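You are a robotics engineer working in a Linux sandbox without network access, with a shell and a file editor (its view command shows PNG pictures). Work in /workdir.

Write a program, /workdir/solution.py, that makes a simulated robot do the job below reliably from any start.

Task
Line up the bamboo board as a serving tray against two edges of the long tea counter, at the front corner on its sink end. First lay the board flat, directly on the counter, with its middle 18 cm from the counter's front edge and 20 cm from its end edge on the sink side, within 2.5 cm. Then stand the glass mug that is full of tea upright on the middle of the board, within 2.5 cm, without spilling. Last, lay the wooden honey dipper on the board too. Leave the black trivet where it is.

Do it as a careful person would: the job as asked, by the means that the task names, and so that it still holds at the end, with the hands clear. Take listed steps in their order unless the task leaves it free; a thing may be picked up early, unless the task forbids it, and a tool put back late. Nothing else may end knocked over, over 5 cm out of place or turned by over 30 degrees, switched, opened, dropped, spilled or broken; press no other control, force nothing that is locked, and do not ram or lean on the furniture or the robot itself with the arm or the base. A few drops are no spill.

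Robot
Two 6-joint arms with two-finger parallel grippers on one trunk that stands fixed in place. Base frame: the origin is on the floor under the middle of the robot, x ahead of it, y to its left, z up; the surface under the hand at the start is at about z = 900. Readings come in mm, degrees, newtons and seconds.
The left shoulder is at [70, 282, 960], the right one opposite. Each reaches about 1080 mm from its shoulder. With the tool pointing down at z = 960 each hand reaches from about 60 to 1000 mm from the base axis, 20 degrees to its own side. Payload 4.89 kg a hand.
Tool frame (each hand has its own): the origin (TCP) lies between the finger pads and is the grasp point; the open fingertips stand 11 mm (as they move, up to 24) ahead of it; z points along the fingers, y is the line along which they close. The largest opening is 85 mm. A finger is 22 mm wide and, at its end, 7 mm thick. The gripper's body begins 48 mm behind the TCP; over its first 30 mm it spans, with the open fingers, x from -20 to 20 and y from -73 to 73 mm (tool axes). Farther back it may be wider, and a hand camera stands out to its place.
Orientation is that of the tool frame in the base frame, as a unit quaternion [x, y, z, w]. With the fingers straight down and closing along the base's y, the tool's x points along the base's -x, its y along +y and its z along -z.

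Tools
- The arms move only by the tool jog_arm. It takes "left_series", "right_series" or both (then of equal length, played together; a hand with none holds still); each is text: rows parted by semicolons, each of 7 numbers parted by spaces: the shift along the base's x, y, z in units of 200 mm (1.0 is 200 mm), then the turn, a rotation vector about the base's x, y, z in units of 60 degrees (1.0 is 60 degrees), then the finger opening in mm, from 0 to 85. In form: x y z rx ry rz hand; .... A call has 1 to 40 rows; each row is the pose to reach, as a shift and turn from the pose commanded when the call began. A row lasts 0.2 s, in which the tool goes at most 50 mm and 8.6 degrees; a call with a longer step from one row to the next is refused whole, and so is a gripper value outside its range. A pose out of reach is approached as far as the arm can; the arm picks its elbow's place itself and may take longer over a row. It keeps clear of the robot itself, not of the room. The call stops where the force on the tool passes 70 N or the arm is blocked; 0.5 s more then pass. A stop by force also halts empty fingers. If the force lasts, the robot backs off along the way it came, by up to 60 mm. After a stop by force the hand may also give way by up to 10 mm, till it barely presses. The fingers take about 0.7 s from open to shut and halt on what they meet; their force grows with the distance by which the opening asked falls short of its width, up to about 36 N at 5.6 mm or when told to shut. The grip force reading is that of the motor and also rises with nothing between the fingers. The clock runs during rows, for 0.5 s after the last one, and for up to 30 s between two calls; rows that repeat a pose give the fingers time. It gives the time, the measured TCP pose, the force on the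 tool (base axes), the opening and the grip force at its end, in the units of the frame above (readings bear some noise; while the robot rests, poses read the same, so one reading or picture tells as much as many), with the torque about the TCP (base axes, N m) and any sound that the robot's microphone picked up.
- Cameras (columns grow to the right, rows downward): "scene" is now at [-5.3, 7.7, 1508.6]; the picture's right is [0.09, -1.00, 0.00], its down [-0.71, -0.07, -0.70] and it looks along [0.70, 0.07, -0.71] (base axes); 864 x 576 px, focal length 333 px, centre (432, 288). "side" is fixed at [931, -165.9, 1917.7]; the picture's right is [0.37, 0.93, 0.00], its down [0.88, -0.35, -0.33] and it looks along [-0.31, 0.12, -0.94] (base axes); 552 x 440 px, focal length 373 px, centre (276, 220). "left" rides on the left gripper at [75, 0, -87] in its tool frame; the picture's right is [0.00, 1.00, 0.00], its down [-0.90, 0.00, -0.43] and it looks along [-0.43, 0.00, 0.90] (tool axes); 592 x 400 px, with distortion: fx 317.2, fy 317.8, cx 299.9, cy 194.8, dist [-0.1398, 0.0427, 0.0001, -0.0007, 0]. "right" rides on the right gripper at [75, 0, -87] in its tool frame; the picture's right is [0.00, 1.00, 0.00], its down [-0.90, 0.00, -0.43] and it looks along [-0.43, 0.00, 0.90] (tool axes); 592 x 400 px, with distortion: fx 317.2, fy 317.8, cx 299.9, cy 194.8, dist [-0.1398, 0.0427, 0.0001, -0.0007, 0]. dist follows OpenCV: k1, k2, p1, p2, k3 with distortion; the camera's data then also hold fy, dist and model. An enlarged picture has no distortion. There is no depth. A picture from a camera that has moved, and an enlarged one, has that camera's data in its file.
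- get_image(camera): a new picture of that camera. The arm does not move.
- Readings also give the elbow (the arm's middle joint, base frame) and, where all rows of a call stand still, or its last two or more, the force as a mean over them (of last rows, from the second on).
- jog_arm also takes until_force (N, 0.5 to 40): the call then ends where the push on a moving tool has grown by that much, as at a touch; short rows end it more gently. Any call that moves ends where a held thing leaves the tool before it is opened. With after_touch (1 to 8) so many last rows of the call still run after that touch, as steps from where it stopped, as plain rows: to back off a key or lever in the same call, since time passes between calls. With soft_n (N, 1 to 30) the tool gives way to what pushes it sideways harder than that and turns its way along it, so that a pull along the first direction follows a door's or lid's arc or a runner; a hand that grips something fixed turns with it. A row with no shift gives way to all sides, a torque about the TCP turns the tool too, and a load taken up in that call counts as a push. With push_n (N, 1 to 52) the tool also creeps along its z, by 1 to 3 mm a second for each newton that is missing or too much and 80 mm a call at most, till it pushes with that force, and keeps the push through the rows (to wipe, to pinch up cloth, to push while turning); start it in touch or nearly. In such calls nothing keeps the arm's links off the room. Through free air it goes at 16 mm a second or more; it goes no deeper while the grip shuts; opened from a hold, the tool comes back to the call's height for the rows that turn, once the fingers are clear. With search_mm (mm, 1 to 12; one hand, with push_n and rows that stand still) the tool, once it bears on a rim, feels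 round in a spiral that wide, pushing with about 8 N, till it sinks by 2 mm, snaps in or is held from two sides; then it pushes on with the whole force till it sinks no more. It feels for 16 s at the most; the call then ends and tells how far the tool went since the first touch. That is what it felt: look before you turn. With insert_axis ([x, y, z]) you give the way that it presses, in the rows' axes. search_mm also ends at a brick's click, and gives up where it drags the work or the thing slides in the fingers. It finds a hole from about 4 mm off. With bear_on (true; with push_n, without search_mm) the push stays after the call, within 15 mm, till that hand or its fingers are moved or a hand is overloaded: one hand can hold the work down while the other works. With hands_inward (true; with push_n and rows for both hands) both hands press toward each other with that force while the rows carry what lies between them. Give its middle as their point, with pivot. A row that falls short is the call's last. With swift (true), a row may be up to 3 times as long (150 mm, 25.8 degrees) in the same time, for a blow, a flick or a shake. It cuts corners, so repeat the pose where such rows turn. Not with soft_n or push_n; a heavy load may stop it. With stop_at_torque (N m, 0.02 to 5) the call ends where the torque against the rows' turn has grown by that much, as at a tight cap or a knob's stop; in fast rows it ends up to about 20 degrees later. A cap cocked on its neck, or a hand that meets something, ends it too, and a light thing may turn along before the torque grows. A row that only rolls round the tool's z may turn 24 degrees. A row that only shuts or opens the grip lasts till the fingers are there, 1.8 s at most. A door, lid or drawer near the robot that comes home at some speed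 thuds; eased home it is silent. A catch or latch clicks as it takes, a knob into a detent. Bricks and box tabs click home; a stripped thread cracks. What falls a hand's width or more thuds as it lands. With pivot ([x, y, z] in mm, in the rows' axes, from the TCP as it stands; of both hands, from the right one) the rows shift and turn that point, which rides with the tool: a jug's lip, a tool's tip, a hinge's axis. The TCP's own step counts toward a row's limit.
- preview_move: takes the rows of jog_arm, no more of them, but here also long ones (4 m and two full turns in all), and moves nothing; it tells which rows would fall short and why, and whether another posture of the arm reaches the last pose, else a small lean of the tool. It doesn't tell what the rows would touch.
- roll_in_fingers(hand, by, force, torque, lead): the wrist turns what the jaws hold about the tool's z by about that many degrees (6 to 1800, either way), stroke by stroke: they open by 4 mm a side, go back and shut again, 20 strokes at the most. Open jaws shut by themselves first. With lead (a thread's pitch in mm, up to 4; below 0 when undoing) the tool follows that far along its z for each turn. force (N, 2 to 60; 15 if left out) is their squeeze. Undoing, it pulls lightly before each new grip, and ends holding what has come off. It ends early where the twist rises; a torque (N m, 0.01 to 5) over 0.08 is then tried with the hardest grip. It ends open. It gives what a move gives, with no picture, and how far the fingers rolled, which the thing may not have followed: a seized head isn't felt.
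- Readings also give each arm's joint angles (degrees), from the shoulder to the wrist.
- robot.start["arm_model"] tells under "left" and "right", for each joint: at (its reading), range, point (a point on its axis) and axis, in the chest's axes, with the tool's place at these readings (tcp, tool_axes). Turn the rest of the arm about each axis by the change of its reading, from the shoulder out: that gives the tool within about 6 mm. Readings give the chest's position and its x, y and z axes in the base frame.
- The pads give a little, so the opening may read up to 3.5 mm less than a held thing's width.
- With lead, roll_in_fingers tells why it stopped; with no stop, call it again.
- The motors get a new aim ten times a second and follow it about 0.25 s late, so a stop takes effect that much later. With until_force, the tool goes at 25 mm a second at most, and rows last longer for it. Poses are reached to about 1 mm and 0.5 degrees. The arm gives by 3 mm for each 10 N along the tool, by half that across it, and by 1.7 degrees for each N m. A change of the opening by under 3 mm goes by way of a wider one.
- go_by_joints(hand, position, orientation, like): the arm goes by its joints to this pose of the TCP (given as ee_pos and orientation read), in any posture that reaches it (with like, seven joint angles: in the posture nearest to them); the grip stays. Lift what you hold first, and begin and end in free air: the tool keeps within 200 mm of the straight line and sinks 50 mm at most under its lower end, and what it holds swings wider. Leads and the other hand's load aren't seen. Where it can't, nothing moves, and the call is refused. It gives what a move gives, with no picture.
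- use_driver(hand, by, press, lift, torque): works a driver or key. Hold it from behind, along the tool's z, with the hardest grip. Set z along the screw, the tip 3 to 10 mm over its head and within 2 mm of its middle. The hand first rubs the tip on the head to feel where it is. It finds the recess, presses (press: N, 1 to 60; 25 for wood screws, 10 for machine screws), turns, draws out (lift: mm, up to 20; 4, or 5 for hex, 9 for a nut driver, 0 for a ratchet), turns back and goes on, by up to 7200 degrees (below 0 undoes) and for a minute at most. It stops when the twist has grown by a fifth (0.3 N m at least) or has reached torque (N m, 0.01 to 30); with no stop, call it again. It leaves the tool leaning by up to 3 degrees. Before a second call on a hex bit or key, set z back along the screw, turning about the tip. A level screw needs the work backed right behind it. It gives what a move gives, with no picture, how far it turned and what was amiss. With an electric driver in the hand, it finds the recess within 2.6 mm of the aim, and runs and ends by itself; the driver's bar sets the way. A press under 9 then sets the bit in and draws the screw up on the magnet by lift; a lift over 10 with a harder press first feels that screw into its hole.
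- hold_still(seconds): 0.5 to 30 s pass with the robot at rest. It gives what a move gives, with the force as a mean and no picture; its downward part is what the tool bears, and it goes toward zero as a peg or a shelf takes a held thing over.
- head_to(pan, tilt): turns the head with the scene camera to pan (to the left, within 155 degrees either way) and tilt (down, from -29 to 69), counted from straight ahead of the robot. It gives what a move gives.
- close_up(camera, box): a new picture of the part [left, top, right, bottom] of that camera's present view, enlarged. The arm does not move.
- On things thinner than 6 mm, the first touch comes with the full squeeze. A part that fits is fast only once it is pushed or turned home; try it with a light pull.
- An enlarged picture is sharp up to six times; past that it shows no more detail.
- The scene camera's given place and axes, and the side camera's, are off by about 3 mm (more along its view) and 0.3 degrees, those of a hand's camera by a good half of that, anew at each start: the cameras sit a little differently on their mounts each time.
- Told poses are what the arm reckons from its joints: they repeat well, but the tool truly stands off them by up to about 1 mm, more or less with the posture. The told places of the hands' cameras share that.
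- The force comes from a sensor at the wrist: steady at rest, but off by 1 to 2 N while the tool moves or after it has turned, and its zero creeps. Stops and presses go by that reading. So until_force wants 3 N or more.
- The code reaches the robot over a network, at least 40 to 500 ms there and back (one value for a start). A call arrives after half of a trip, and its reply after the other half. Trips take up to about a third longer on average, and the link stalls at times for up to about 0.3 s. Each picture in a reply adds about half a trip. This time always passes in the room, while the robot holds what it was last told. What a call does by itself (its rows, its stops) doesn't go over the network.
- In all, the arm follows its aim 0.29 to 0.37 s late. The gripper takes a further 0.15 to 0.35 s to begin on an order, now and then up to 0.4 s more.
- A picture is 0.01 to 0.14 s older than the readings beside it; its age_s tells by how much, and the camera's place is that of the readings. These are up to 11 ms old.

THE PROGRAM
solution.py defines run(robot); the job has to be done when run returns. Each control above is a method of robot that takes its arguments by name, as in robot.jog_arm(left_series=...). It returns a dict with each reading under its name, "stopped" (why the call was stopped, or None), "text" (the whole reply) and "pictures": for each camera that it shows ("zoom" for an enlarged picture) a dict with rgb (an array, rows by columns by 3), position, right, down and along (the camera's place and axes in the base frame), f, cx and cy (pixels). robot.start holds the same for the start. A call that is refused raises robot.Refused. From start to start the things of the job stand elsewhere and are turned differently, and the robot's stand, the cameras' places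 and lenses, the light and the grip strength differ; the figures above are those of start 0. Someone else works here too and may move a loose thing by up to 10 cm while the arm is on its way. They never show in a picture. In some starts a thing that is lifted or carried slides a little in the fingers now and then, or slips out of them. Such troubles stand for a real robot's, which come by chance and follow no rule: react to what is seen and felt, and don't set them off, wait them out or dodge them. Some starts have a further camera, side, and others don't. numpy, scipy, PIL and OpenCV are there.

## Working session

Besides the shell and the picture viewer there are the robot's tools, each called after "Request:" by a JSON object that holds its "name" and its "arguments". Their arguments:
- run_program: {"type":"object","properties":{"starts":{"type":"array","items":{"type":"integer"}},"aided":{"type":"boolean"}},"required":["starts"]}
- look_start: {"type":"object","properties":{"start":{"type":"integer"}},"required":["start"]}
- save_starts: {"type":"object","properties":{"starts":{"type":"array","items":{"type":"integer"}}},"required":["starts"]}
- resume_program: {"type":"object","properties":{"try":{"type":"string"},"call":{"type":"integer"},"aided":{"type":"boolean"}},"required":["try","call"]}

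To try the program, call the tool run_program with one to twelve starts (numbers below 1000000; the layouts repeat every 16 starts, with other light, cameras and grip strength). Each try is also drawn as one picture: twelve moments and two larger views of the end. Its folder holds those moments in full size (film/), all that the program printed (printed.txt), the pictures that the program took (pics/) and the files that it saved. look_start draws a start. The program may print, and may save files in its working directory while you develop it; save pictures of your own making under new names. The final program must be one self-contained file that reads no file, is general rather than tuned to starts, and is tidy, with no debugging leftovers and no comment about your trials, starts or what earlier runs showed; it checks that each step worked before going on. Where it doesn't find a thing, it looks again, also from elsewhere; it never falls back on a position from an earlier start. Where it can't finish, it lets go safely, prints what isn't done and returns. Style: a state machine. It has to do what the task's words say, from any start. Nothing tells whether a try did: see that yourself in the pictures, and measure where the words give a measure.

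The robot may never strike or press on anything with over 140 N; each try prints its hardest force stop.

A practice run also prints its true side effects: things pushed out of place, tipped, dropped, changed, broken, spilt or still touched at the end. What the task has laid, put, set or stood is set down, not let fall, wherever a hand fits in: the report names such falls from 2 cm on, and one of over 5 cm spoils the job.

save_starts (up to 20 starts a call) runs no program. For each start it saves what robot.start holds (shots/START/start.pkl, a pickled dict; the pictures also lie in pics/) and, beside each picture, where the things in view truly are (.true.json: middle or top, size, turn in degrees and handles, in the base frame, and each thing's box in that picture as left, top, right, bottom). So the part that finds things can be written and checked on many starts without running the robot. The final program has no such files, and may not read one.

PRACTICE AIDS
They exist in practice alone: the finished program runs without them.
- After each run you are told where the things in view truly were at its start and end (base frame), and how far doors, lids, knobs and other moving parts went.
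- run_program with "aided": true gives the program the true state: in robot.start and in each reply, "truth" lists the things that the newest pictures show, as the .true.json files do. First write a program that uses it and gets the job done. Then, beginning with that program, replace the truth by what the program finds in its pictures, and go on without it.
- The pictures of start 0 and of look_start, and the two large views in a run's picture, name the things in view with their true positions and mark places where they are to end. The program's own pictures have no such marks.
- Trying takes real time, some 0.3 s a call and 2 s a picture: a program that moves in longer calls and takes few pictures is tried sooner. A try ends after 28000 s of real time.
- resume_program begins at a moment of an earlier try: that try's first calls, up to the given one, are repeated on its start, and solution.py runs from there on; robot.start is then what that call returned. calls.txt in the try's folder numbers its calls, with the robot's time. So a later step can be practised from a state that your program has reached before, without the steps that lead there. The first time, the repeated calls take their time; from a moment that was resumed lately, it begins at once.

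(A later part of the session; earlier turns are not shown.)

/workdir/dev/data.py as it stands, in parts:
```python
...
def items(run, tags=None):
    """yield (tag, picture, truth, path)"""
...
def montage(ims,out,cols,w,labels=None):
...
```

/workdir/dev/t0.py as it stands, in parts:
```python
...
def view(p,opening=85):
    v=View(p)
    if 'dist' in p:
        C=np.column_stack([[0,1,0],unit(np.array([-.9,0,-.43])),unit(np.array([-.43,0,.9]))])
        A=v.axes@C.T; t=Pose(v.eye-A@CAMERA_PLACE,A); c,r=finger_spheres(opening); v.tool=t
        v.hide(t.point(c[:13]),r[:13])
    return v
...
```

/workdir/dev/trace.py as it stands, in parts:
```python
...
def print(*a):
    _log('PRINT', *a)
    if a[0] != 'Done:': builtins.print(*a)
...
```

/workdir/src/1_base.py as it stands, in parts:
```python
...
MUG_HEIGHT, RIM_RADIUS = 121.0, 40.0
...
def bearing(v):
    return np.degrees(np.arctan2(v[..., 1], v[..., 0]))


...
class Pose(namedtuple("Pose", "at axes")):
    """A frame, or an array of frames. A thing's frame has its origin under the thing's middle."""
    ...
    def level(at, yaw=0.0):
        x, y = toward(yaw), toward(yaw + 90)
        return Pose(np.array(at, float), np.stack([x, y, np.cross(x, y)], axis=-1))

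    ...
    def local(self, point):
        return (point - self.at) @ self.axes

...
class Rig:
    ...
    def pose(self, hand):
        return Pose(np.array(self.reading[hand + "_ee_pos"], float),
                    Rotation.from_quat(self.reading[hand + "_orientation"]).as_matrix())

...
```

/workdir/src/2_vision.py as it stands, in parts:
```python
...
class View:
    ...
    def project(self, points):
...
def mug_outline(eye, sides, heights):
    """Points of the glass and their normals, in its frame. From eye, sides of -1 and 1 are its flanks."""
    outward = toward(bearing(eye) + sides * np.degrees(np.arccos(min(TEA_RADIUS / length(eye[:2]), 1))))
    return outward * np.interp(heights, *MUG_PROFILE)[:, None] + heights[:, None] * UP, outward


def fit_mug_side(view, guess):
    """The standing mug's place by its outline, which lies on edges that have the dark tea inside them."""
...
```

```bash
cd /workdir; sed -n 30,140p src/4_job.py
```

```text
    MAX_VISITS = 12

    def __init__(self, robot):
        self.robot, self.rig = robot, Rig(robot)
        self.corner = self.goal = self.board_start = None
        self.board = self.mug = self.dipper = None
        self.overview = self.plan = self.doubted = None
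        self.set_down = None
        self.way_back = []
        self.in_place = set()

    def run(self):
        state, visits = State.SURVEY, Counter()
        while state is not State.END:
            visits[state] += 1
            if visits[state] > self.MAX_VISITS:
                state = State.FINISH
            try:
                state = getattr(self, state.name.lower())()
            except (Setback, self.robot.Refused) as trouble:
                print(f"{state.name}: {trouble}")
                state = State.END if state is State.FINISH else State.RECOVER

    def recover(self):
        self.withdraw()
        return State.FIND_BOARD if self.goal else State.SURVEY

    def finish(self):
        for thing, step in STEPS.items():
            print("Done:" if thing in self.in_place else "Not done:", step)
        self.withdraw()
        self.park(*HANDS)
        return State.END

    # Moving and looking.

    def must(self, goals, **options):
        if not self.rig.move(goals, **options):
            raise Setback(self.rig.reading["stopped"] or "a hand fell short of its pose")

    def aloft(self, hand, pose):
        """The pose, raised above everything on the counter."""
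        height = (self.corner.at[2] if self.corner else NOMINAL_HEIGHT) + TRAVEL_HEIGHT
        return self.rig.arms[hand].drawn_in(pose.shifted(UP * max(height - pose.at[2], 0)))

    def withdraw(self):
        """Set down what is held, back out and raise the hands."""
        set_down, self.set_down = self.set_down, None
        if set_down:
            set_down()
        while self.way_back:
            self.rig.move(self.way_back.pop(), speed=70)
        raised = {hand: self.aloft(hand, aim) for hand, aim in self.rig.aims.items()}
        low = {hand: pose for hand, pose in raised.items() if pose.at[2] > self.rig.aims[hand].at[2] + 5}
        if low:
            self.must(low)
        self.rig.grip(HANDS, OPEN)

    def park(self, *hands):
        self.rig.travel({hand: Pose(PARKING * [1, SIDE[hand], 1], tool_axes(0, 90)) for hand in hands})

    def bring(self, hand, pose):
        self.park(*(other for other in HANDS if other != hand))
        self.rig.travel({hand: pose})

    def aim_camera(self, hand, target, offset):
        self.bring(hand, self.rig.arms[hand].viewpoint(target, target + offset))

    @staticmethod
    def nearer_hand(point):
        return "left" if point[1] > 50 else "right"

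    def look_down(self, target, height, radius):
        """A close-up from above of that much round the target."""
        hand = self.nearer_hand(target)
        self.aim_camera(hand, target, UP * height)
        return self.rig.look(hand, target + radius * toward(np.arange(0, 360, 30)))

    def look_over(self):
        """The head's view of the counter, with the arms out of the way."""
        self.park(*HANDS)
        zone = list(product((0, COUNTER_DEPTH), (20, WORK_LENGTH - 100), (0, 60)))
        self.overview = self.rig.look("scene", self.corner.point(zone))
        return self.overview

    def leads(self, last, spot):
        """Where to look for a thing: where it was last, then where the head spots it, then where the hands do."""
        if last:
            yield last
        yield from (sighting.pose for sighting in spot(self.look_over()))
        for x, y in product((450, 250), (150, 500, 850)):
            target = self.corner.point([x, y, 0])
            hand = self.nearer_hand(target)
            self.aim_camera(hand, target, self.corner.axes @ [-0.6 * x, 0.4 * (500 - y), 380])
            yield from (sighting.pose for sighting in spot(self.rig.look(hand)))

    def find(self, thing, spot, measure):
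        """The thing's pose, as measured from right above it."""
        self.in_place.discard(thing)
        for guess in self.leads(getattr(self, thing), spot):
            for _ in range(3):
                found = measure(guess)
                if not found:
                    break
                if found.apart(guess) < 30:
                    return found
                guess = found
        raise Setback(f"the {thing} is nowhere to be seen")

    def places(self, cell):
```

```bash
cd /workdir; cat src/2_vision.py
```

```text
# ---------------------------------------------------------------- seeing

LIGHT, YELLOW, WARM = range(3)

Sighting = namedtuple("Sighting", "pose score")


class View:
    """A picture with its camera. Its tones are logarithmic, so that exposure and colour cast only shift them."""

    def __init__(self, picture):
        self.camera = picture
        self.eye = np.array(picture["position"], float)
        self.axes = np.column_stack([picture["right"], picture["down"], picture["along"]])
        self.size = np.array(picture["rgb"].shape[1::-1])
        red, green, blue = cv2.split(np.log(cv2.GaussianBlur(picture["rgb"].astype(np.float32), (0, 0), 0.8) + 8))
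        self.tones = cv2.merge([(red + green) / 2, 2 * green - red - blue, red - blue])

    def project(self, points):
        x, y, z = np.moveaxis((points - self.eye) @ self.axes, -1, 0)
        z = np.where(z > 1, z, np.nan)
        x, y = x / z, y / z
        k1, k2, p1, p2, k3 = self.camera.get("dist", np.zeros(5))
        r2 = x * x + y * y
        radial = 1 + r2 * (k1 + r2 * (k2 + r2 * k3))
        u = x * radial + 2 * p1 * x * y + p2 * (r2 + 2 * x * x)
        v = y * radial + 2 * p2 * x * y + p1 * (r2 + 2 * y * y)
        focal = self.camera["f"]
        return np.stack([self.camera["cx"] + focal * u, self.camera["cy"] + self.camera.get("fy", focal) * v], axis=-1)

    def hide(self, centres, radii):
        """Blank out what these spheres cover."""
        for centre, radius in zip(centres, radii):
            sight = unit(centre - self.eye)
            rim = rotation(np.arange(0, 360, 20)[:, None] * sight) @ unit(np.cross(sight, self.axes[:, 0]))
            pixels = self.project(centre + radius * rim)
            if (abs(pixels) < 9999).all():
                cv2.fillConvexPoly(self.tones, pixels.astype(np.int32), (np.nan,) * 3)

    def sample(self, points, image=None):
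        """The tones (or another image of this view) where the points appear; NaN where nothing is seen."""
        image = self.tones if image is None else image
        pixels = np.nan_to_num(self.project(points) - 0.5, nan=-9).clip(-9, 9999).astype(np.float32)
        values = cv2.remap(image, pixels.reshape(len(pixels), -1, 2), None, cv2.INTER_LINEAR, borderValue=(np.nan,) * 4)
        return values.reshape(pixels.shape[:-1] + image.shape[2:])

    def step(self, points, outward, width):
        """The tones just inside an outline less those just outside it."""
        return np.mean([self.sample(points - share * width * outward) - self.sample(points + share * width * outward)
                        for share in (0.35, 1.0)], axis=0)


def vote(values, full):
    """Mean over the last axis, where each value counts as 1 at the most and as 0 if it was not seen."""
    return np.nan_to_num(np.clip(values / full, -1, 1)).mean(axis=-1)


def climb(score, guess, steps):
    """The parameters near guess with the best score."""
    simplex = np.vstack([np.zeros(len(steps)), np.eye(len(steps))])
    best = optimize.minimize(lambda x: -score(guess + x * steps), simplex[0], method="Nelder-Mead",
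                             options={"initial_simplex": simplex, "xatol": 0.05, "fatol": 1.0})
    return guess + best.x * steps


def summit(scores):
    return np.unravel_index(scores.argmax(), scores.shape)


def peaks(places, scores, spacing, count):
    """The best-scoring places that lie at least spacing apart."""
    found = []
    for _ in range(count):
        best = summit(scores)
        found.append(Sighting(Pose.level(places[best]), scores[best]))
        scores = np.where(length(places - places[best]) < spacing, -np.inf, scores)
    return found


# The counter is pinker than the cupboards, the floor and the sink's top around it.

def corner_score(view, at, yaw, width):
    score = 0.0
    for along, outward in ((toward(yaw + 90), -toward(yaw)), (toward(yaw), -toward(yaw + 90))):
        edge = at[..., None, :] + np.arange(15, 420, 12)[:, None] * along
        edge = edge - UP * COUNTER_THICKNESS * ((view.eye - edge) @ outward > 0)[..., None]
        score = score + vote(view.step(edge, outward, width)[..., YELLOW], -0.14) / 2
    return score


def fit_corner(view, guess, reach, cell, turns):
    """The counter's front corner at the sink: x runs along its end edge, y along its front edge."""
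    places = guess.at + lattice(*[np.arange(-reach, reach + 1, cell)] * 2)
    scores = np.array([corner_score(view, places, guess.yaw + turn, 2 * cell + 2) for turn in turns])
    turn, *place = summit(scores)
    return Sighting(Pose.level(places[tuple(place)], guess.yaw + turns[turn]), scores.max())


def spot_corner(view, around):
    rough = fit_corner(view, Pose.level(around), 520, 16, np.arange(-15, 16, 5))
    return fit_corner(view, rough.pose, 32, 4, np.arange(-4, 4.1, 0.25))


# The board is yellower than the counter.

def board_outline():
    """Points round the board's underside and their outward normals, in its frame."""
    core = BOARD_HALF - BOARD_CORNER
    shares = np.linspace(-1, 1, 25)
    sides = [(sign * np.array(point), sign * toward(angle)) for sign in (1, -1) for s in shares
             for point, angle in (([core[0], s * core[1], 0], 0), ([s * core[0], core[1], 0], 90))]
    bends = [(np.sign(toward(angle)) * [*core, 0], toward(angle)) for angle in np.arange(9, 360, 18)]
    points, normals = map(np.array, zip(*sides + bends))
    return points + BOARD_CORNER * normals, normals


BOARD_EDGE, BOARD_NORMALS = board_outline()


def board_score(view, board, width):
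    edge, outward = board.point(BOARD_EDGE), BOARD_NORMALS @ board.axes.T
    far_side = ((view.eye - edge) * outward).sum(-1) < 0
    edge = edge + np.where(far_side, BOARD_THICKNESS - 1, 1)[:, None] * board.axes[:, 2]
    return vote(view.step(edge, outward, width)[..., YELLOW], 0.18)


def spot_board(view, corner):
    cell = 5
    places = corner.point(lattice(np.arange(-60, COUNTER_DEPTH, cell), np.arange(-20, 1400, cell), TRIVET_HEIGHT))
    yellow = view.sample(places)[..., YELLOW]
    yellow = np.nan_to_num(np.clip((yellow - np.nanmedian(yellow)) / 0.12, 0, 1), nan=0.3)
    window = lattice(*[np.arange(-220, 221, cell)] * 2)
    options = []
    for yaw in range(-90, 90, 6):
        beyond = (abs(Pose.level([0, 0, 0], yaw).local(window)[..., :2]) - BOARD_HALF).max(-1)
        inside, around = beyond < 0, (beyond > 0) & (beyond < 30)
        scores = cv2.filter2D(yellow, -1, inside / inside.sum() - around / around.sum(), borderType=cv2.BORDER_CONSTANT)
        options.append(Sighting(Pose.level(places[summit(scores)], corner.yaw + yaw), scores.max()))
    best = max(options, key=lambda option: option.score)
    return [best] if best.score > 0.35 else []


def fit_board(views, guess, level):
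    """The board's pose by its outline. It takes two views to tell whether it is level."""
    def pose(p):
        return Pose(guess.at + p[:3], rotation([0, 0, p[3]] if level else p[3:]) @ guess.axes)

    def score(p):
        return np.mean([board_score(view, pose(p), width) for view in views])

    shift = np.zeros(4 if level else 6)
    for width in (30, 14, 7, 4):
        shift = climb(score, shift, width * np.array([0.5, 0.5, 0.5, 0.2, 0.2, 0.2])[:len(shift)])
    return Sighting(pose(shift), score(shift))


# The tea is a dark, warm column. From above, the mug's rim is a thin dark ring and its handle ends in a dark square.

def spot_mug(view, places, counter):
    """The likeliest of these places for the mug, best first."""
    aside = toward(bearing(places - view.eye) + 90)[..., None, :]

    def tones(sides, heights):
        side, height = np.array(list(product(sides, heights)), float).T[..., None]
        return view.sample(places[..., None, :] + side * aside + height * UP) - counter

    light, yellow, warm = np.moveaxis(tones((-20, -7, 7, 20), (5, 25, 45, 65, 85, 100)), -1, 0)
    likeness = vote(np.minimum.reduce([-0.2 - light, 2 * (warm + 0.06), 3 * (0.1 - yellow)]), 0.3)
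    around = (tones([-44], (0, 20, 40, 60)), tones([44], (0, 20, 40, 60)), tones((-20, 0, 20), [-45]))
    relief = np.min([vote(patch[..., LIGHT] - light.mean(-1, keepdims=True), 0.6) for patch in around], axis=0)
    scores = ndimage.uniform_filter(np.minimum.reduce([likeness, 0.6 * likeness + 0.4 * relief, 2 * relief]), 3)
    return [peak for peak in peaks(places, scores, 80, 3) if peak.score > 0.4]


def mug_outline(eye, sides, heights):
    """Points of the glass and their normals, in its frame. From eye, sides of -1 and 1 are its flanks."""
    outward = toward(bearing(eye) + sides * np.degrees(np.arccos(min(TEA_RADIUS / length(eye[:2]), 1))))
    return outward * np.interp(heights, *MUG_PROFILE)[:, None] + heights[:, None] * UP, outward


def fit_mug_side(view, guess):
    """The standing mug's place by its outline, which lies on edges that have the dark tea inside them."""
    flank, foot = np.linspace(8, MUG_HEIGHT - 3, 36), np.linspace(-0.8, 0.8, 24)
    sides, heights = np.r_[np.sign(flank), -np.sign(flank), foot], np.r_[flank, flank, np.full(len(foot), 3)]

    def score(shift):
        at = guess.at + [*shift, 0]
        edge, outward = mug_outline(view.eye - at, sides, heights)
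        outward[-len(foot):] = unit(outward[-len(foot):] - UP)
        return (vote(view.step(at + edge, outward, 14)[heights < TEA_LEVEL, LIGHT], -0.5)
                + vote(length(view.step(at + edge, outward, width) * [1, 3, 1]), 0.3)) / 2

    best = np.zeros(2)
    for width in (8, 4, 2):
        best = climb(score, best, np.full(2, width))
    return Sighting(guess.shifted([*best, 0]), score(best))


def fit_held_mug(view, upright, hand):
    """The mug's pose, by how far it has swung about the line between the pads. The hand hides much of one flank."""
    heights = np.arange(4, TEA_LEVEL - 3, 2.0)
    edge, outward = mug_outline(view.eye - upright.at, np.repeat([1, -1], len(heights)), np.tile(heights, 2))
    seen = (outward @ hand.axes[:, 2] > 0) | (edge[:, 2] < 40)
    play = np.arange(-16, 16.1, 0.5)[:, None, None] * toward(bearing(upright.at - view.eye) + 90)
    options = []
    for tilt in np.arange(-25, 25.1, 0.5):
        swing = rotation(hand.axes[:, 1] * tilt)
        mug = upright.carried(hand, Pose(hand.at, swing @ hand.axes))
        steps = view.step(mug.at + edge[seen] @ swing.T + play, outward[seen] @ swing.T, 2)
        options.append(Sighting(mug, vote(steps @ [1, 3, 0], -1.2).max()))
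    return max(options, key=lambda option: option.score)


def mug_top_score(view, places):
    outward = toward(np.arange(0, 360, 7.5))
    rim = places[..., None, :] + UP * (MUG_HEIGHT - 2) + (RIM_RADIUS - 1.5) * outward
    inner, middle, outer = (view.sample(rim + shift * outward)[..., LIGHT] for shift in (-3, 0, 3))
    tea = view.step(places[..., None, :] + UP * TEA_LEVEL + TEA_RADIUS * outward, outward, 3)
    return (vote(np.minimum(inner, outer) - middle, 0.4) + vote(tea[..., LIGHT], -0.5)) / 2


def handle_score(view, at, yaws):
    frames = rotation(yaws[:, None] * UP).swapaxes(1, 2)
    outward = toward(np.arange(0, 360, 10))
    square = HANDLE_END + 5 * outward / np.linalg.norm(outward, 5, axis=1, keepdims=True)
    on, beyond = (view.sample(at + (square + shift * outward) @ frames)[..., LIGHT] for shift in (0, 3.5))
    steps = np.sort(np.nan_to_num(beyond - on))
    return (vote(steps, 0.5) + vote(steps[:, :8], 0.5)) / 2


def fit_mug_top(view, guess):
    """The mug's pose from above; its x points to the handle."""
    places = guess.at + lattice(*[np.arange(-120, 121, 2.5)] * 2)
    at = places[summit(mug_top_score(view, places))]
    at = climb(lambda place: mug_top_score(view, place), at, np.array([1, 1, 6]))
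    yaw = handle_score(view, at, np.arange(360)).argmax()
    return Sighting(Pose.level([*at[:2], guess.at[2]], yaw), mug_top_score(view, at))


# The dipper has an orange head. Its stem is lighter than the counter and cooler than the board.

ORANGE = np.array([0.0, 1.0, 0.7])
PALE = np.array([[1.0, 2.0, 0.0], [1.0, 0.0, -1.5]])


def spot_dipper(view, places):
    """The likeliest of these places for the dipper, best first."""
    heads = places[..., None, :] + UP * HEAD_RADIUS
    ring = toward(np.arange(0, 360, 30)) @ view.axes.T
    steps = view.sample(heads + 5 * ring[::2]).mean(-2, keepdims=True) - view.sample(heads + 21 * ring)
    scores = vote(np.sort(steps @ ORANGE)[..., 1:5], 1.0)
    options = [fit_dipper(view, peak.pose.at) for peak in peaks(places, scores, 30, 8) if peak.score > 0.08]
    return sorted((option for option in options if option.score > 0.35), key=lambda option: -option.score)


def dipper_scores(view, head, yaw, width):
    """How well the head and the stem fit a dipper whose head lies on that place."""
    middle, axis = head + UP * HEAD_RADIUS, toward(yaw) + UP * DIPPER_SLOPE
    sight = unit(middle - view.eye)
    across = unit(np.cross(sight, axis))
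    along = np.cross(across, sight)
    outward = toward(np.arange(0, 360, 15))[:, :2]
    radii = np.array([np.hypot(HEAD_HALF * (axis @ along), HEAD_RADIUS * (axis @ sight)), HEAD_RADIUS])
    knob = view.step(middle + (outward * radii) @ [along, across], outward @ [along, across], width) @ ORANGE
    stem = middle + np.linspace(3 - DIPPER_HALF - HEAD_PLACE, -HEAD_HALF - 12, 16)[:, None] * axis
    flanks = [view.step(stem + side * STEM_RADIUS * across, side * across, width) for side in (1, -1)]
    return np.maximum([vote(knob, 0.6), vote((flanks @ PALE.T).min(axis=0).max(axis=-1), 0.4)], 0)


def evenness(tones):
    """The share of these tones that have much the same colour."""
    colours = tones.reshape(-1, 3)[:, YELLOW:] * [2, 1]
    colours = colours[~np.isnan(colours).any(axis=1)]
    return np.mean(length(colours - np.median(colours, axis=0)) < 0.16) if len(colours) else 0.0


def fit_dipper(view, head):
    """The dipper's pose, given roughly where its head lies; its x points to the head."""
    def score(p):
        return np.sqrt(dipper_scores(view, head + [p[0], p[1], 0], p[2], width).prod())

    best = np.array([0, 0, max(range(0, 360, 4), key=lambda yaw: dipper_scores(view, head, yaw, 8).prod())])
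    for width in (8, 4):
        best = climb(score, best, np.full(3, width / 2))
    dipper = Pose.level(head + [best[0], best[1], 0] - HEAD_PLACE * toward(best[2]), best[2])
    stem = view.sample(dipper.point(lattice(np.arange(-50, 10, 3), [0], STEM_RADIUS + 2)))
    ground = view.sample(dipper.point(lattice(np.arange(-60, 61, 5), [-32, -24, 24, 32])))
    return Sighting(dipper, score(best) * evenness(stem) * np.sqrt(evenness(ground)))


def fit_stem(view, guess):
    """The dipper's pose, corrected sideways by its stem alone."""
    poses = [guess.shifted(aside * guess.axes[:, 1]) for aside in np.arange(-7, 7.1, 0.5)]
    options = [Sighting(pose, dipper_scores(view, pose.point([HEAD_PLACE, 0, 0]), pose.yaw, 4)[1]) for pose in poses]
    return max(options, key=lambda option: option.score)
```

```bash
cd /workdir; cat src/3_plan.py; cat dev/trace.py; cat dev/data.py dev/score.py
```

```text
# ---------------------------------------------------------------- obstacles

def board_margin(board, points):
    """How far inside the board's edge the points lie; negative outside it."""
    return (BOARD_HALF - abs(board.local(points)[..., :2])).min(axis=-1)


def resting(places, board):
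    """Places on the counter, those under the board raised to its top."""
    top = board.at[2] + BOARD_THICKNESS
    return places + UP * ((top - places[..., 2]) * (board_margin(board, places) > 0))[..., None]


def from_stick(frame, points, first, last):
    """Level distance of the points from the part of the frame's x axis between first and last."""
    x, y, _ = np.moveaxis(frame.local(points), -1, 0)
    return np.hypot(x - np.clip(x, first, last), y)


def clutter_mask(view, bare):
    """1 where the picture does not look like the counter, which most of the bare places show; NaN where it is hidden."""
    def oddness(tones):
        return np.sqrt((((tones - middle) @ weights) * (tones - middle)).sum(-1))

    smooth = cv2.GaussianBlur(view.tones, (0, 0), 1.5)
    samples = view.sample(bare, smooth).reshape(-1, 3)
    usual = samples = samples[~np.isnan(samples).any(axis=1)]
    if len(samples) < 100:
        return np.full(smooth.shape[:2], np.nan, np.float32)
    for _ in range(4):
        middle = np.median(usual, axis=0)
        weights = np.linalg.inv(np.cov(usual.T) + np.diag([0.1, 0.008, 0.015]) ** 2)
        usual = samples[oddness(samples) <= np.percentile(oddness(samples), 75)]
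    grain = cv2.GaussianBlur(abs(view.tones - cv2.GaussianBlur(smooth, (0, 0), 2))[..., LIGHT], (0, 0), 1.5)
    mask = np.uint8((oddness(smooth) > 5.5) | (grain > max(0.018, 3 * np.nanmedian(grain))))
    mask = cv2.morphologyEx(mask, cv2.MORPH_CLOSE, cv2.getStructuringElement(cv2.MORPH_ELLIPSE, (15, 15)))
    patches = ndimage.label(mask == 0)[0]
    seen_through_glass = np.bincount(patches.ravel())[patches] < 0.03 * mask.size
    return np.where(np.isnan(grain), np.nan, mask | seen_through_glass).astype(np.float32)


class Terrain:
    """How high things stand on the counter, carved out of their outlines in several views."""

    CELL, LAYER, TALLEST, BESIDE_SINK = 5.0, 10.0, 200.0, 45.0
    ROOM, OUT_OF_REACH = 15.0, 1e5

    def __init__(self, corner, board, views):
        self.corner, self.board, self.fields = corner, board, {}
        self.cells = lattice(np.arange(-50, COUNTER_DEPTH + 20, self.CELL), np.arange(-250, WORK_LENGTH + 100, self.CELL))
        self.places = corner.point(self.cells)
        x, y, _ = np.moveaxis(self.cells, -1, 0)
        counter = (x > 20) & (x < COUNTER_DEPTH) & (y > 20) & (board_margin(board, self.places) < -22)
        levels = np.arange(self.LAYER / 2, self.TALLEST, self.LAYER)
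        solid = np.ones((len(levels), *x.shape), bool)
        for view in views:
            mask = clutter_mask(view, self.places[counter][::7])
            solid &= ~np.array([view.sample(self.places + UP * level, mask) < 0.5 for level in levels])
        solid[:-1] |= solid[1:]
        self.heights = ndimage.grey_opening(self.LAYER * np.cumprod(solid, axis=0).sum(axis=0) * counter, 3)
        self.heights[y < -20] = np.where(x > COUNTER_DEPTH - 200, self.TALLEST, self.BESIDE_SINK)[y < -20]
        self.heights[x >= COUNTER_DEPTH] = np.inf

    def cap(self, region, height):
        self.heights[region] = np.minimum(self.heights[region], height)

    def _field(self, with_board):
        """Distance to the nearest obstacle, for each cell and height."""
        if with_board not in self.fields:
            heights = self.heights + with_board * (resting(self.places, self.board) - self.places)[..., 2]
            free = np.arange(0, 300, self.CELL) + 1e-3 * (heights[..., None] == 0) > heights[..., None]
            self.fields[with_board] = self.CELL * ndimage.distance_transform_edt(free)
        return self.fields[with_board]

    def strain(self, arm, poses, shape, with_board=False):
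        """A cost for each of the hand's poses: zero if the arm reaches it with room all round the shape's spheres."""
        centres, radii = shape
        points = self.corner.local(poses.points(centres))
        index = np.moveaxis(points - self.cells[0, 0], -1, 0) / self.CELL
        room = ndimage.map_coordinates(self._field(with_board), index, order=1, mode="nearest")
        floor = 0 if with_board else BOARD_THICKNESS
        bulky = radii > FINGER_HALF + 1
        room = np.where(bulky, np.minimum(room, points[..., 2] - floor), room) - radii
        return np.maximum(self.ROOM - room.min(axis=-1), 0) ** 2 + self.OUT_OF_REACH * ~arm.reaches(poses)


# ---------------------------------------------------------------- planning

Plan = namedtuple("Plan", "cost hand ready grasp held route")
TOUCHING = (Terrain.ROOM + 2) ** 2


def plan_route(terrain, arm, grasp, held, target, shape, lifts):
    """The cost and the hand's poses for carrying what is held to above target, as low and straight as may be."""
    turn = wrap(target.yaw - held.yaw)
    ends = np.array([[*held.at, held.yaw], [*target.at[:2], held.at[2], held.yaw + turn]])
    detours = [np.zeros(3), *(90 * toward(np.arange(0, 360, 45)))]
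    vias = [[*(ends[0, :3] + share * (ends[1] - ends[0])[:3] + detour), held.yaw + turned * turn]
            for detour, share, turned in product(detours, (0.5, 0, 1), (0.5, 0, 1))]
    routes = np.array([np.array([ends[0], via, ends[1]]) + [0, 0, lift, 0] for lift, via in product(lifts, vias)])
    path = np.concatenate([np.linspace(routes[:, leg], routes[:, leg + 1], 14, axis=1) for leg in (0, 1)], axis=1)
    strains = terrain.strain(arm, grasp.carried(held, Pose.level(path[..., :3], path[..., 3])), shape)
    costs = (strains.max(axis=1) + strains.mean(axis=1) + 3 * (routes[:, 0, 2] - held.at[2] - lifts[0])
             + 0.1 * length(np.diff(routes, axis=1)).sum(axis=1))
    return costs.min(), [grasp.carried(held, Pose.level(row[:3], row[3])) for row in routes[costs.argmin()]]


def loaded_hand(grasp, held, opening, shape):
    """The spheres of the hand together with those of what it holds, which are given in that thing's frame."""
    centres, radii = shape
    return joined(hand_spheres(opening), (grasp.local(held.point(centres)), radii))


def best_plan(plans, thing):
    plans = [plan for plan in plans if plan.cost < 5 * TOUCHING]
    if not plans:
        raise Setback(f"there is no clear way to move the {thing}")
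    return min(plans, key=lambda plan: plan.cost)


MUG_SPHERES = spheres([(*(24 * toward(angle) + 10 * UP), 10) for angle in range(0, 360, 45)]
                      + [(0, 0, 50, 34), (0, 0, 95, 40), (52, 0, 60, 12), (52, 0, 85, 12)])
MUG_GRASP = Pose(np.array([-9.0, 0.0, 91.0]), tool_axes(0, 45))
MUG_STANDOFF = 85.0


def plan_mug(terrain, arms, mug, target, sight):
    """Grip the glass from the side with the handle clear of the fingers, and arrive side-on to the head's sight."""
    plans = []
    for hand, off_handle in product(HANDS, (*range(-48, 49, 12), 162, 171, 180, 189, 198)):
        arm, held = arms[hand], Pose.level(mug.at, mug.yaw + off_handle)
        grasp = MUG_GRASP.carried(Pose.level([0, 0, 0]), held)
        ready = grasp.shifted(-MUG_STANDOFF * held.axes[:, 0])
        approach = np.array([grasp.at, (grasp.at + ready.at) / 2, ready.at, ready.at + 60 * UP])
        strain = terrain.strain(arm, Pose(approach, grasp.axes), hand_spheres(OPEN)).max()
        heading = sight - 80 * SIDE[hand]
        arrival = Pose.level(target - rotation(UP * (heading - off_handle)) @ MUG_MIDDLE, heading)
        if strain < TOUCHING and abs(wrap(arrival.yaw - held.yaw)) < 160:
            shape = loaded_hand(grasp, held, OPEN, MUG_SPHERES)
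            cost, route = plan_route(terrain, arm, grasp, held, arrival, shape, (28, 42, 130))
            cost += (strain + abs(wrap(held.yaw - bearing(mug.at - arm.base))) + 0.5 * abs(wrap(off_handle, 180))
                     + 0.5 * max(-SIDE[hand] * target[1], 0))
            plans.append(Plan(cost, hand, ready, grasp, held, route))
    return best_plan(plans, "mug")


DIPPER_SPHERES = spheres([(x, 0, 8, 8) for x in (-48, -28, -8, 12)] + [(x, 0, 11, 11) for x in (30, 44)])
DIPPER_OPENING = 30.0


def dipper_grasp(dipper, spot, skew, flip, lean):
    """The fingertips astride the stem, and the dipper as it will lie once they have squared it up."""
    point, axes = dipper.point([spot, 0, 0]), tool_axes(dipper.yaw + skew + flip, 90 + lean)
    at = point - (TIP_SHUT - 6) * axes[:, 2]
    at[2] = point[2] + FINGER_HALF * abs(axes[2, 0]) - TIP_SHUT * axes[2, 2]
    return Pose(at, axes), Pose.level(point - spot * toward(dipper.yaw + skew), dipper.yaw + skew)


def dipper_berths(board, mug):
    """Poses for the dipper on the board, each with a cost that keeps it from the board's edge and from the mug."""
    x, y, yaw = np.array(list(product(range(-115, 116, 10), range(-80, 81, 10), range(0, 360, 15))), float).T
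    berths = Pose.level(board.point(np.column_stack([x, y, np.full(len(x), BOARD_THICKNESS)])), board.yaw + yaw)
    points = berths.points(DIPPER_SPHERES[0])
    spare = np.minimum.reduce([board_margin(board, points) - 26, from_stick(mug, points, 0, 0) - 66,
                               from_stick(mug, points, 0, 85) - 22]).min(axis=1)
    return berths.pick(spare > 0), 3 * np.maximum(15 - spare[spare > 0], 0)


def plan_dipper(terrain, arms, dipper, berths, berth_costs):
    """Pinch the stem, leaning along it as far as the reach and the neighbours ask, and take it to the best berth."""
    on_counter = dipper.at[2] < terrain.corner.at[2] + 5
    open_hand = hand_spheres(DIPPER_OPENING)
    options = []
    for spot, skew, flip, lean in product((-38, -27, -16, -5), (-24, -12, 0, 12, 24), (0, 180), range(-50, 51, 10)):
        grasp, held = dipper_grasp(dipper, spot, skew, flip, lean)
        ready = grasp.shifted(10 * UP - 50 * grasp.axes[:, 2])
        approach = Pose(np.array([grasp.at, (grasp.at + ready.at) / 2, ready.at, ready.at + 30 * UP]), grasp.axes)
        for hand in HANDS:
            strain = terrain.strain(arms[hand], approach, open_hand, on_counter).max()
            if strain < TOUCHING:
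                cost = 2 * strain + 0.7 * abs(spot + 14) + 1.5 * abs(skew) + lean ** 2 / 40
                options.append(Plan(cost, hand, ready, grasp, held, None))
    plans = []
    for plan in sorted(options, key=lambda option: option.cost)[:30]:
        arm, turns = arms[plan.hand], abs(wrap(berths.yaw - plan.held.yaw))
        releases = plan.grasp.carried(plan.held, berths)
        wound_up = (turns > 150) | (abs(arm.roll(releases) - arm.roll(plan.grasp)) > 180)
        costs = (2 * terrain.strain(arm, releases, open_hand) + berth_costs + 0.15 * turns
                 + 0.1 * berths.apart(plan.held) + Terrain.OUT_OF_REACH * wound_up)
        shape = loaded_hand(plan.grasp, plan.held, 2 * STEM_RADIUS, DIPPER_SPHERES)
        cost, route = plan_route(terrain, arm, plan.grasp, plan.held, berths.pick(costs.argmin()), shape, (30, 45, 160))
        plans.append(plan._replace(cost=plan.cost + costs.min() + cost, route=route))
    return best_plan(plans, "dipper")




import pickle, builtins, time as _t
np.set_printoptions(precision=1, suppress=True, linewidth=200)
def _log(*a):
    with open('log.txt', 'a') as f: builtins.print(*a, file=f)
def print(*a):
    _log('PRINT', *a)
    if a[0] != 'Done:': builtins.print(*a)
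def _fmt(r):
    if isinstance(r, Sighting): return '%s s%.2f' % (_fmt(r.pose), r.score)
    if isinstance(r, Plan): return 'cost %.0f %s lean %.0f held %s' % (r.cost, r.hand, r.grasp.tilt, _fmt(r.held))
    if isinstance(r, Pose): return '%s y%.1f t%.1f' % (r.at, r.yaw, r.tilt)
    if isinstance(r, list): return ' ; '.join(map(_fmt, r))
    return str(r)
_S = {'tag': ''}
def _wrap(f, name):
    def g(*a, **k):
        r = f(*a, **k); _log('  ', name, _fmt(r)); return r
    return g
for _n in 'spot_corner fit_corner spot_board fit_board spot_mug fit_mug_top fit_mug_side fit_held_mug spot_dipper fit_stem plan_mug plan_dipper'.split():
    if _n in globals(): globals()[_n] = _wrap(globals()[_n], _n)
def _state(f, name):
    def g(self):
        _S['tag'] = name; _log(name.upper(), 'call', self.robot.n, 't', self.rig.reading['time']); return f(self)
    return g
for _s in State:
    if hasattr(Job, _s.name.lower()): setattr(Job, _s.name.lower(), _state(getattr(Job, _s.name.lower()), _s.name.lower()))
class Spy:
    def __init__(s, robot):
        s._r = robot; s.start = robot.start; s.Refused = robot.Refused; s.T = {}; s.n = 0; s._note(robot.start)
    def _note(s, r):
        for t in r.get('truth') or []:
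            k = t['name']+('_top' if 'top' in t else '')
            o = s.T.get(k)
            if o and k not in ('dried flower', 'spice jar', 'lid', 'ginger slice') and 'centre' in t and 'yaw' in t and (np.abs(np.array(o['centre'])-t['centre']).max() > 1 or abs(wrap(o['yaw']-t['yaw'])) > 3 or abs(o['tilt']-t['tilt']) > 1):
                _log('      T', s.n, k, t['centre'], t['yaw'], t['tilt'])
            s.T[k] = t
    def __getattr__(s, name):
        f = getattr(s._r, name)
        def g(**kw):
            r = f(**kw); s.n += 1
            if name in ('jog_arm', 'hold_still'):
                hs = [h for h in HANDS if h+'_series' in kw] or HANDS
                if min(r[h+'_ee_pos'][2] for h in hs) < 1100 or r.get('stopped'):
                    _log('      m', s.n, *['%s %s op %.1f f %s' % (h[0], np.array(r[h+'_ee_pos']), r[h+'_opening'], np.array(r[h+'_force'])) for h in hs], 'STOP '+r['stopped'][:70] if r.get('stopped') else '')
            s._note(r)
            for c, p in (r.get('pictures') or {}).items():
                pickle.dump(({k: v for k, v in p.items() if k != 'rgb'}, dict(s.T), ''), open('%03d_%s.pkl' % (s.n, _S['tag']), 'wb'))
            return r
        return g
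def run(robot):
    Job(Spy(robot)).run()
import glob, pickle, os, cv2, numpy as np
def items(run, tags=None):
    """yield (tag, picture, truth, path)"""
    pk=sorted(glob.glob(run+'/[0-9]*.pkl'))
    pn=[p for p in sorted(glob.glob(run+'/pics/*.png')) if not os.path.basename(p).startswith('000')]
    pn=pn[len(pn)-len(pk):]
    for f,png in zip(pk,pn):
        tag=os.path.basename(f)[4:-4]
        if tags and tag not in tags: continue
        p,T,_=pickle.load(open(f,'rb')); p['rgb']=cv2.imread(png)[...,::-1].copy()
        yield tag,p,T,png
def montage(ims,out,cols,w,labels=None):
    h=max(int(i.shape[0]*w/i.shape[1]) for i in ims)
    M=np.zeros((h*((len(ims)+cols-1)//cols),w*cols,3),np.uint8)
    for k,i in enumerate(ims):
        if i.ndim==2: i=np.dstack([i]*3)
        i=cv2.resize(np.ascontiguousarray(np.nan_to_num(i).clip(0,255).astype(np.uint8)),(w,int(i.shape[0]*w/i.shape[1])),interpolation=cv2.INTER_AREA)
        if labels: cv2.putText(i,str(labels[k]),(2,12),0,.42,(0,0,255),1,cv2.LINE_AA)
        M[(k//cols)*h:(k//cols)*h+i.shape[0],(k%cols)*w:(k%cols+1)*w]=i
    cv2.imwrite(out,M[...,::-1])
if __name__=='__main__':
    import sys
    L=[(r[-3:]+' '+t,p['rgb']) for r in sys.argv[4:] for t,p,_,_ in items(r,sys.argv[3].split(',') if sys.argv[3]!='all' else None)]
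    montage([l[1] for l in L],'pics/a.png',int(sys.argv[1]),int(sys.argv[2]),[l[0] for l in L])
import sys,glob,re,os
for r in sorted(sum((glob.glob('runs/%s_*'%a) for a in sys.argv[1:]),[])):
    L=open(r+'/log.txt').read().splitlines()
    st=[l.split()[0] for l in L if re.match(r'[A-Z_]+ call',l)]
    print(r[5:],' '.join(''.join(w[0] for w in s.split('_')) for s in st),'|',' / '.join(l[6:80] for l in L if l.startswith('PRINT') and 'Done:' not in l))
```

```bash
cd /workdir; grep -v "^      m" runs/011_start41/log.txt | cut -c1-170; echo; grep -v "^      m" runs/011_start42/log.txt | sed -n 12,40p | cut -c1-170
```

```text
SURVEY call 0 t 0.0
   fit_corner [ 446. -406.  900.] y0.0 t0.0 s0.79
   fit_corner [ 450. -406.  900.] y-0.2 t0.0 s0.60
   spot_corner [ 450. -406.  900.] y-0.2 t0.0 s0.60
   fit_corner [ 450.  -403.   899.6] y-0.2 t0.0 s0.31
FIND_BOARD call 9 t 21.5
   spot_board [617.8 246.3 917.6] y-0.2 t0.0 s0.89
   fit_board [605.9 252.5 912.1] y-0.1 t0.5 s0.79
GRIP_BOARD call 13 t 28.5
   fit_board [610.  252.4 913.7] y-0.3 t1.5 s0.52
   fit_board [616.4 244.9 910.4] y-0.1 t0.0 s0.61
   fit_board [618.9 246.3 908.4] y-0.2 t0.0 s0.57
LAY_BOARD call 21 t 43.6
FIND_BOARD call 26 t 60.8
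   fit_board [ 632.8 -202.7  901.5] y-0.6 t3.0 s0.99
GRIP_BOARD call 29 t 68.7
   fit_board [ 631.3 -201.1  896.4] y-0.6 t1.3 s0.58
FIND_MUG call 32 t 73.8
   spot_mug [ 878.3 -336.9  899.6] y0.0 t0.0 s0.89 ; [1148.6 -272.   899.6] y0.0 t0.0 s0.45 ; [1150.    63.9  899.6] y0.0 t0.0 s0.43
   fit_mug_top [ 884.  -328.5  899.6] y56.0 t0.0 s0.81
GRIP_MUG call 36 t 84.5
   plan_mug cost 54 right lean 45 held [ 884.  -328.5  899.6] y8.0 t0.0
   fit_mug_side [ 903.8 -328.2  899.6] y56.0 t0.0 s0.75
STAND_MUG call 44 t 104.5
   fit_held_mug [ 632.1 -206.9  927. ] y62.2 t0.6 s0.53
FIND_MUG call 53 t 132.1
   fit_mug_top [ 631.7 -205.6  914.6] y112.0 t0.0 s0.86
FIND_DIPPER call 55 t 135.8
   spot_dipper [912.4  -2.5 899.6] y129.5 t0.0 s0.88 ; [986.8 592.8 899.6] y-148.6 t0.0 s0.45
   spot_dipper [911.5   6.7 899.6] y129.2 t0.0 s0.87
GRIP_DIPPER call 59 t 147.9
   plan_dipper cost 79 left lean 20 held [911.5   6.7 899.6] y129.2 t0.0
   fit_stem [911.5   6.7 899.6] y129.2 t0.0 s1.00
LAY_DIPPER call 71 t 179.1
FIND_BOARD call 80 t 200.9
   fit_board [ 632.6 -203.   901.9] y-0.3 t3.1 s0.99
GRIP_BOARD call 83 t 210.0
   fit_board [ 631.4 -201.4  896.8] y-0.5 t1.2 s0.48
FIND_MUG call 86 t 215.2
   fit_mug_top [ 632.  -205.6  914.6] y112.0 t0.0 s0.87
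FIND_DIPPER call 89 t 224.2
   spot_dipper [ 724.1 -179.8  914.6] y75.9 t0.0 s0.73
FINISH call 91 t 228.6
PRINT Done: laying the bamboo board at the counter's corner
PRINT Done: standing the mug of tea on the middle of the board
PRINT Done: laying the honey dipper on the board

   fit_board [667.  247.  912.9] y-0.4 t0.0 s0.58
LAY_BOARD call 21 t 43.7
FIND_BOARD call 26 t 61.1
   fit_board [ 675.9 -203.2  900.9] y-0.4 t0.3 s0.79
FIND_MUG call 29 t 70.7
   spot_mug [1051.5 -341.5  899.9] y0.0 t0.0 s0.74 ; [1165.5 -275.5  899.9] y0.0 t0.0 s0.47
   fit_mug_top [1060.8 -336.4  899.9] y-72.0 t0.0 s0.82
GRIP_MUG call 33 t 81.5
   plan_mug cost 95 right lean 45 held [1060.8 -336.4  899.9] y-24.0 t0.0
   fit_mug_side [1084.2 -355.6  899.9] y-72.0 t0.0 s0.69
PRINT GRIP_MUG: the mug is not where it was seen
RECOVER call 39 t 94.4
FIND_BOARD call 40 t 97.1
   fit_board [ 676.3 -203.6  901.1] y-0.5 t0.5 s0.78
FIND_MUG call 42 t 100.4
   fit_mug_top [1060.6 -336.1  899.9] y-72.0 t0.0 s0.80
GRIP_MUG call 44 t 105.5
   plan_mug cost 95 right lean 45 held [1060.6 -336.1  899.9] y-24.0 t0.0
   fit_mug_side [1083.9 -355.5  899.9] y-72.0 t0.0 s0.69
STAND_MUG call 54 t 129.9
   fit_held_mug [ 670.3 -205.6  927.1] y63.2 t0.2 s0.78
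FIND_MUG call 64 t 163.7
   fit_mug_top [ 668.5 -206.6  914.9] y14.0 t0.0 s0.90
FIND_DIPPER call 66 t 167.8
   spot_dipper [893.9   1.1 899.9] y160.9 t0.0 s0.95
   spot_dipper [892.    8.4 899.9] y160.7 t0.0 s0.97
GRIP_DIPPER call 70 t 179.8
   plan_dipper cost 100 right lean 30 held [892.    8.4 899.9] y160.7 t0.0
   fit_stem [892.4   9.4 899.9] y160.7 t0.0 s1.00
```

```bash
cd /workdir; for r in runs/011_*; do echo $r; grep -E "fit_mug_side|fit_held_mug|fit_stem|plan_" $r/log.txt | sed -E 's/\[[^]]*\]//' | tr -s ' ' | tr '\n' '|' | cut -c1-330; echo; done
```

```text
runs/011_start33
 plan_mug cost 80 right lean 45 held y39.0 t0.0| fit_mug_side y87.0 t0.0 s0.72| fit_held_mug y61.0 t1.2 s0.53| plan_dipper cost 88 right lean 10 held y2.0 t0.0| fit_stem y2.0 t0.0 s0.99|

runs/011_start34
 plan_mug cost 83 right lean 45 held y-31.0 t0.0| fit_mug_side y131.0 t0.0 s0.66| fit_held_mug y61.8 t2.5 s0.70| fit_held_mug y61.8 t0.5 s0.70| plan_dipper cost 72 left lean 20 held y-2.5 t0.0| fit_stem y-2.5 t0.0 s1.00|

runs/011_start35
 plan_mug cost 55 right lean 45 held y8.0 t0.0| fit_mug_side y170.0 t0.0 s0.73| fit_held_mug y60.9 t1.7 s0.68| plan_dipper cost 92 left lean 10 held y-84.1 t0.0| fit_stem y-84.1 t0.0 s0.94|

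runs/011_start36
 plan_mug cost 38 right lean 45 held y10.0 t0.0| fit_mug_side y172.0 t0.0 s0.76| fit_held_mug y57.0 t1.1 s0.71| plan_dipper cost 52 left lean 10 held y-30.4 t0.0| fit_stem y-30.4 t0.0 s1.00|

runs/011_start37
 plan_mug cost 48 right lean 45 held y22.0 t0.0| fit_mug_side y46.0 t0.0 s0.77| fit_held_mug y66.7 t0.8 s0.54| plan_dipper cost 80 left lean 10 held y-153.6 t0.0| fit_stem y-153.6 t0.0 s0.80|

runs/011_start38
 plan_mug cost 83 right lean 45 held y68.0 t0.0| fit_mug_side y-94.0 t0.0 s0.64| fit_held_mug y61.1 t1.0 s0.73| plan_dipper cost 72 right lean 10 held y81.0 t0.0| fit_stem y81.0 t0.0 s1.00|

runs/011_start39
 plan_mug cost 110 right lean 45 held y-36.0 t0.0| fit_mug_side y-84.0 t0.0 s0.67| fit_held_mug y66.8 t0.6 s0.53| plan_dipper cost 139 left lean 0 held y-106.8 t0.0| fit_stem y-82.8 t0.0 s0.94|

runs/011_start40
 plan_mug cost 51 right lean 45 held y36.0 t0.0| fit_mug_side y-126.0 t0.0 s0.78| fit_held_mug y62.7 t5.6 s0.80| fit_held_mug y62.7 t0.9 s0.65| plan_dipper cost 74 right lean 0 held y-178.2 t0.0| fit_stem y-178.2 t0.0 s1.00|

runs/011_start41
 plan_mug cost 54 right lean 45 held y8.0 t0.0| fit_mug_side y56.0 t0.0 s0.75| fit_held_mug y62.2 t0.6 s0.53| plan_dipper cost 79 left lean 20 held y129.2 t0.0| fit_stem y129.2 t0.0 s1.00|

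runs/011_start42
 plan_mug cost 95 right lean 45 held y-24.0 t0.0| fit_mug_side y-72.0 t0.0 s0.69| plan_mug cost 95 right lean 45 held y-24.0 t0.0| fit_mug_side y-72.0 t0.0 s0.69| fit_held_mug y63.2 t0.2 s0.78| plan_dipper cost 100 right lean 30 held y160.7 t0.0| fit_stem y160.7 t0.0 s1.00|

runs/011_start43
 plan_mug cost 36 right lean 45 held y11.0 t0.0| fit_mug_side y-1.0 t0.0 s0.75| fit_held_mug y62.3 t2.4 s0.63| fit_held_mug y62.3 t0.1 s0.65| plan_dipper cost 109 left lean 20 held y108.2 t0.0| fit_stem y108.2 t0.0 s0.97|

runs/011_start44
 plan_mug cost 66 right lean 45 held y37.0 t0.0| fit_mug_side y85.0 t0.0 s0.75| fit_held_mug y62.6 t0.5 s0.54| plan_dipper cost 132 left lean 20 held y40.6 t0.0| fit_stem y40.6 t0.0 s1.00|
```

```bash
cd /workdir; ls runs/011_start42 | grep -v pkl; ls runs/011_start42/pics | head -50; head -30 runs/011_start42/calls.txt | cut -c1-200; cat dev/t0.py
```

```text
calls.txt
film
film.png
log.txt
pics
printed.txt
solution.py
000_left.json
000_left.png
000_right.json
000_right.png
000_scene.json
000_scene.png
000_side.json
000_side.png
003_scene.json
003_scene.png
005_right.json
005_right.png
014_zoom.json
014_zoom.png
016_zoom.json
016_zoom.png
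019_zoom.json
019_zoom.png
020_zoom.json
020_zoom.png
022_zoom.json
022_zoom.png
025_zoom.json
025_zoom.png
038_zoom.json
038_zoom.png
041_zoom.json
041_zoom.png
044_zoom.json
044_zoom.png
045_right.json
045_right.png
047_right.json
047_right.png
051_right.json
051_right.png
055_zoom.json
055_zoom.png
058_zoom.json
058_zoom.png
059_right.json
059_right.png
061_right.json
061_right.png
064_zoom.json
064_zoom.png
068_right.json
068_right.png
079_zoom.json
079_zoom.png
1 3.1 s jog_arm
2 4.4 s head_to
3 4.6 s get_image
4 9.2 s jog_arm
5 9.5 s get_image
6 11.9 s jog_arm
7 14.6 s jog_arm
8 18.8 s jog_arm
9 21.7 s jog_arm
10 24.8 s jog_arm
11 25.1 s close_up
12 28.8 s jog_arm
13 29.0 s close_up
14 34.2 s jog_arm
15 34.4 s close_up
16 34.7 s close_up
17 38.1 s jog_arm
18 38.3 s close_up
19 40.7 s jog_arm
20 41.0 s close_up
21 43.7 s jog_arm
22 45.8 s jog_arm
23 52.3 s jog_arm
24 56.4 s jog_arm
25 58.2 s jog_arm
26 61.1 s jog_arm
27 65.8 s jog_arm
28 70.7 s jog_arm
29 71.0 s close_up
30 74.9 s jog_arm
import sys; sys.path[:0]=['dev','.']
exec(open('src/1_base.py').read()+open('src/2_vision.py').read()+open('src/3_plan.py').read())
from data import *
import warnings; warnings.filterwarnings('error',category=RuntimeWarning)
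np.set_printoptions(precision=2,suppress=True,linewidth=200)
RUNS=sorted(glob.glob('runs/005_*')+glob.glob('runs/009_*'))
def truth(T):
    c=Pose.level(np.array(T['tea counter_top']['top'])+[-380,-950,0])
    t=T['bamboo board']; b=Pose.level(np.array(t['centre'])-[0,0,7.2],t['yaw']+90)
    t=T['glass mug']; m=Pose.level(np.array(t['centre'])-12*toward(t['yaw'])-[0,0,61],t['yaw'])
    t=T['honey dipper']; d=Pose.level(np.array(t['centre'])-[0,0,8],t['yaw'])
    return c,b,m,d
import time
def view(p,opening=85):
    v=View(p)
    if 'dist' in p:
        C=np.column_stack([[0,1,0],unit(np.array([-.9,0,-.43])),unit(np.array([-.43,0,.9]))])
        A=v.axes@C.T; t=Pose(v.eye-A@CAMERA_PLACE,A); c,r=finger_spheres(opening); v.tool=t
        v.hide(t.point(c[:13]),r[:13])
    return v
def err(a,b,per=360): return np.r_[a.at-b.at,wrap(a.yaw-b.yaw,per)]
def tone_img(t):
    t=t-np.nanmedian(t.reshape(-1,3),0); return np.nan_to_num(t*[120,600,200]+128)
DEBUG={}
def places_for(c,b,cell=6):
    P=c.point(lattice(np.arange(20,690,cell),np.arange(20,1000,cell)))
    on=(abs(b.local(P)[...,:2])<BOARD_HALF).all(-1); P[on,2]=b.at[2]+15
    return P
def ref(v,c):
    return np.nanmedian(v.sample(c.point(lattice(np.arange(20,740,10),np.arange(20,1000,10)))).reshape(-1,3),0)
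```

```bash
cd /workdir; cat > dev/t7.py <<'E'
exec(open('dev/t0.py').read())
import re
def side_items(r):
    L=open(r+'/log.txt').read()
    m=re.search(r'fit_mug_top \[(.*?)\] y(\S+)',L); mug=Pose.level([float(x) for x in m.group(1).split()],float(m.group(2)))
    P=[p for t,p,_,_ in items(r,['grip_mug']) if 'dist' in p]
    return mug,P[2]
if __name__=='__main__':
  ims=[];lab=[]
  for r in sorted(glob.glob('runs/011_*')):
    mug,p=side_items(r); v=view(p)
    s=fit_mug_side(v,mug); im=cv2.resize(p['rgb'],None,fx=2,fy=2,interpolation=cv2.INTER_CUBIC)
    flank, foot = np.linspace(8, MUG_HEIGHT - 3, 12), np.linspace(-0.8, 0.8, 10)
    sides, heights = np.r_[np.sign(flank), -np.sign(flank), foot], np.r_[flank, flank, np.full(len(foot), 3)]
    for q,c in((mug,(0,255,0)),(s.pose,(255,0,0))):
        e,_=mug_outline(v.eye-q.at,sides,heights)
        for u in v.project(q.at+e): cv2.circle(im,(int(u[0]*2),int(u[1]*2)),2,c,-1)
    ims.append(im[:520,350:850]); h=Pose.level(mug.at,bearing(v.tool.axes[:,2])); lab.append(r[-2:]+str(h.local(s.pose.at)[:2].round()))
  montage(ims,'pics/a.png',4,400,lab); print(lab)
E
python3 dev/t7.py 2>&1 | tail
```

```text
['33[13. -4.]', '34[-1.  4.]', '35[9. 0.]', '36[ 7. -1.]', '37[11. -1.]', '38[15. -1.]', '39[12. -3.]', '40[4. 2.]', '41[20. -3.]', '42[29. -8.]', '43[2. 1.]', '44[3. 1.]']
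```

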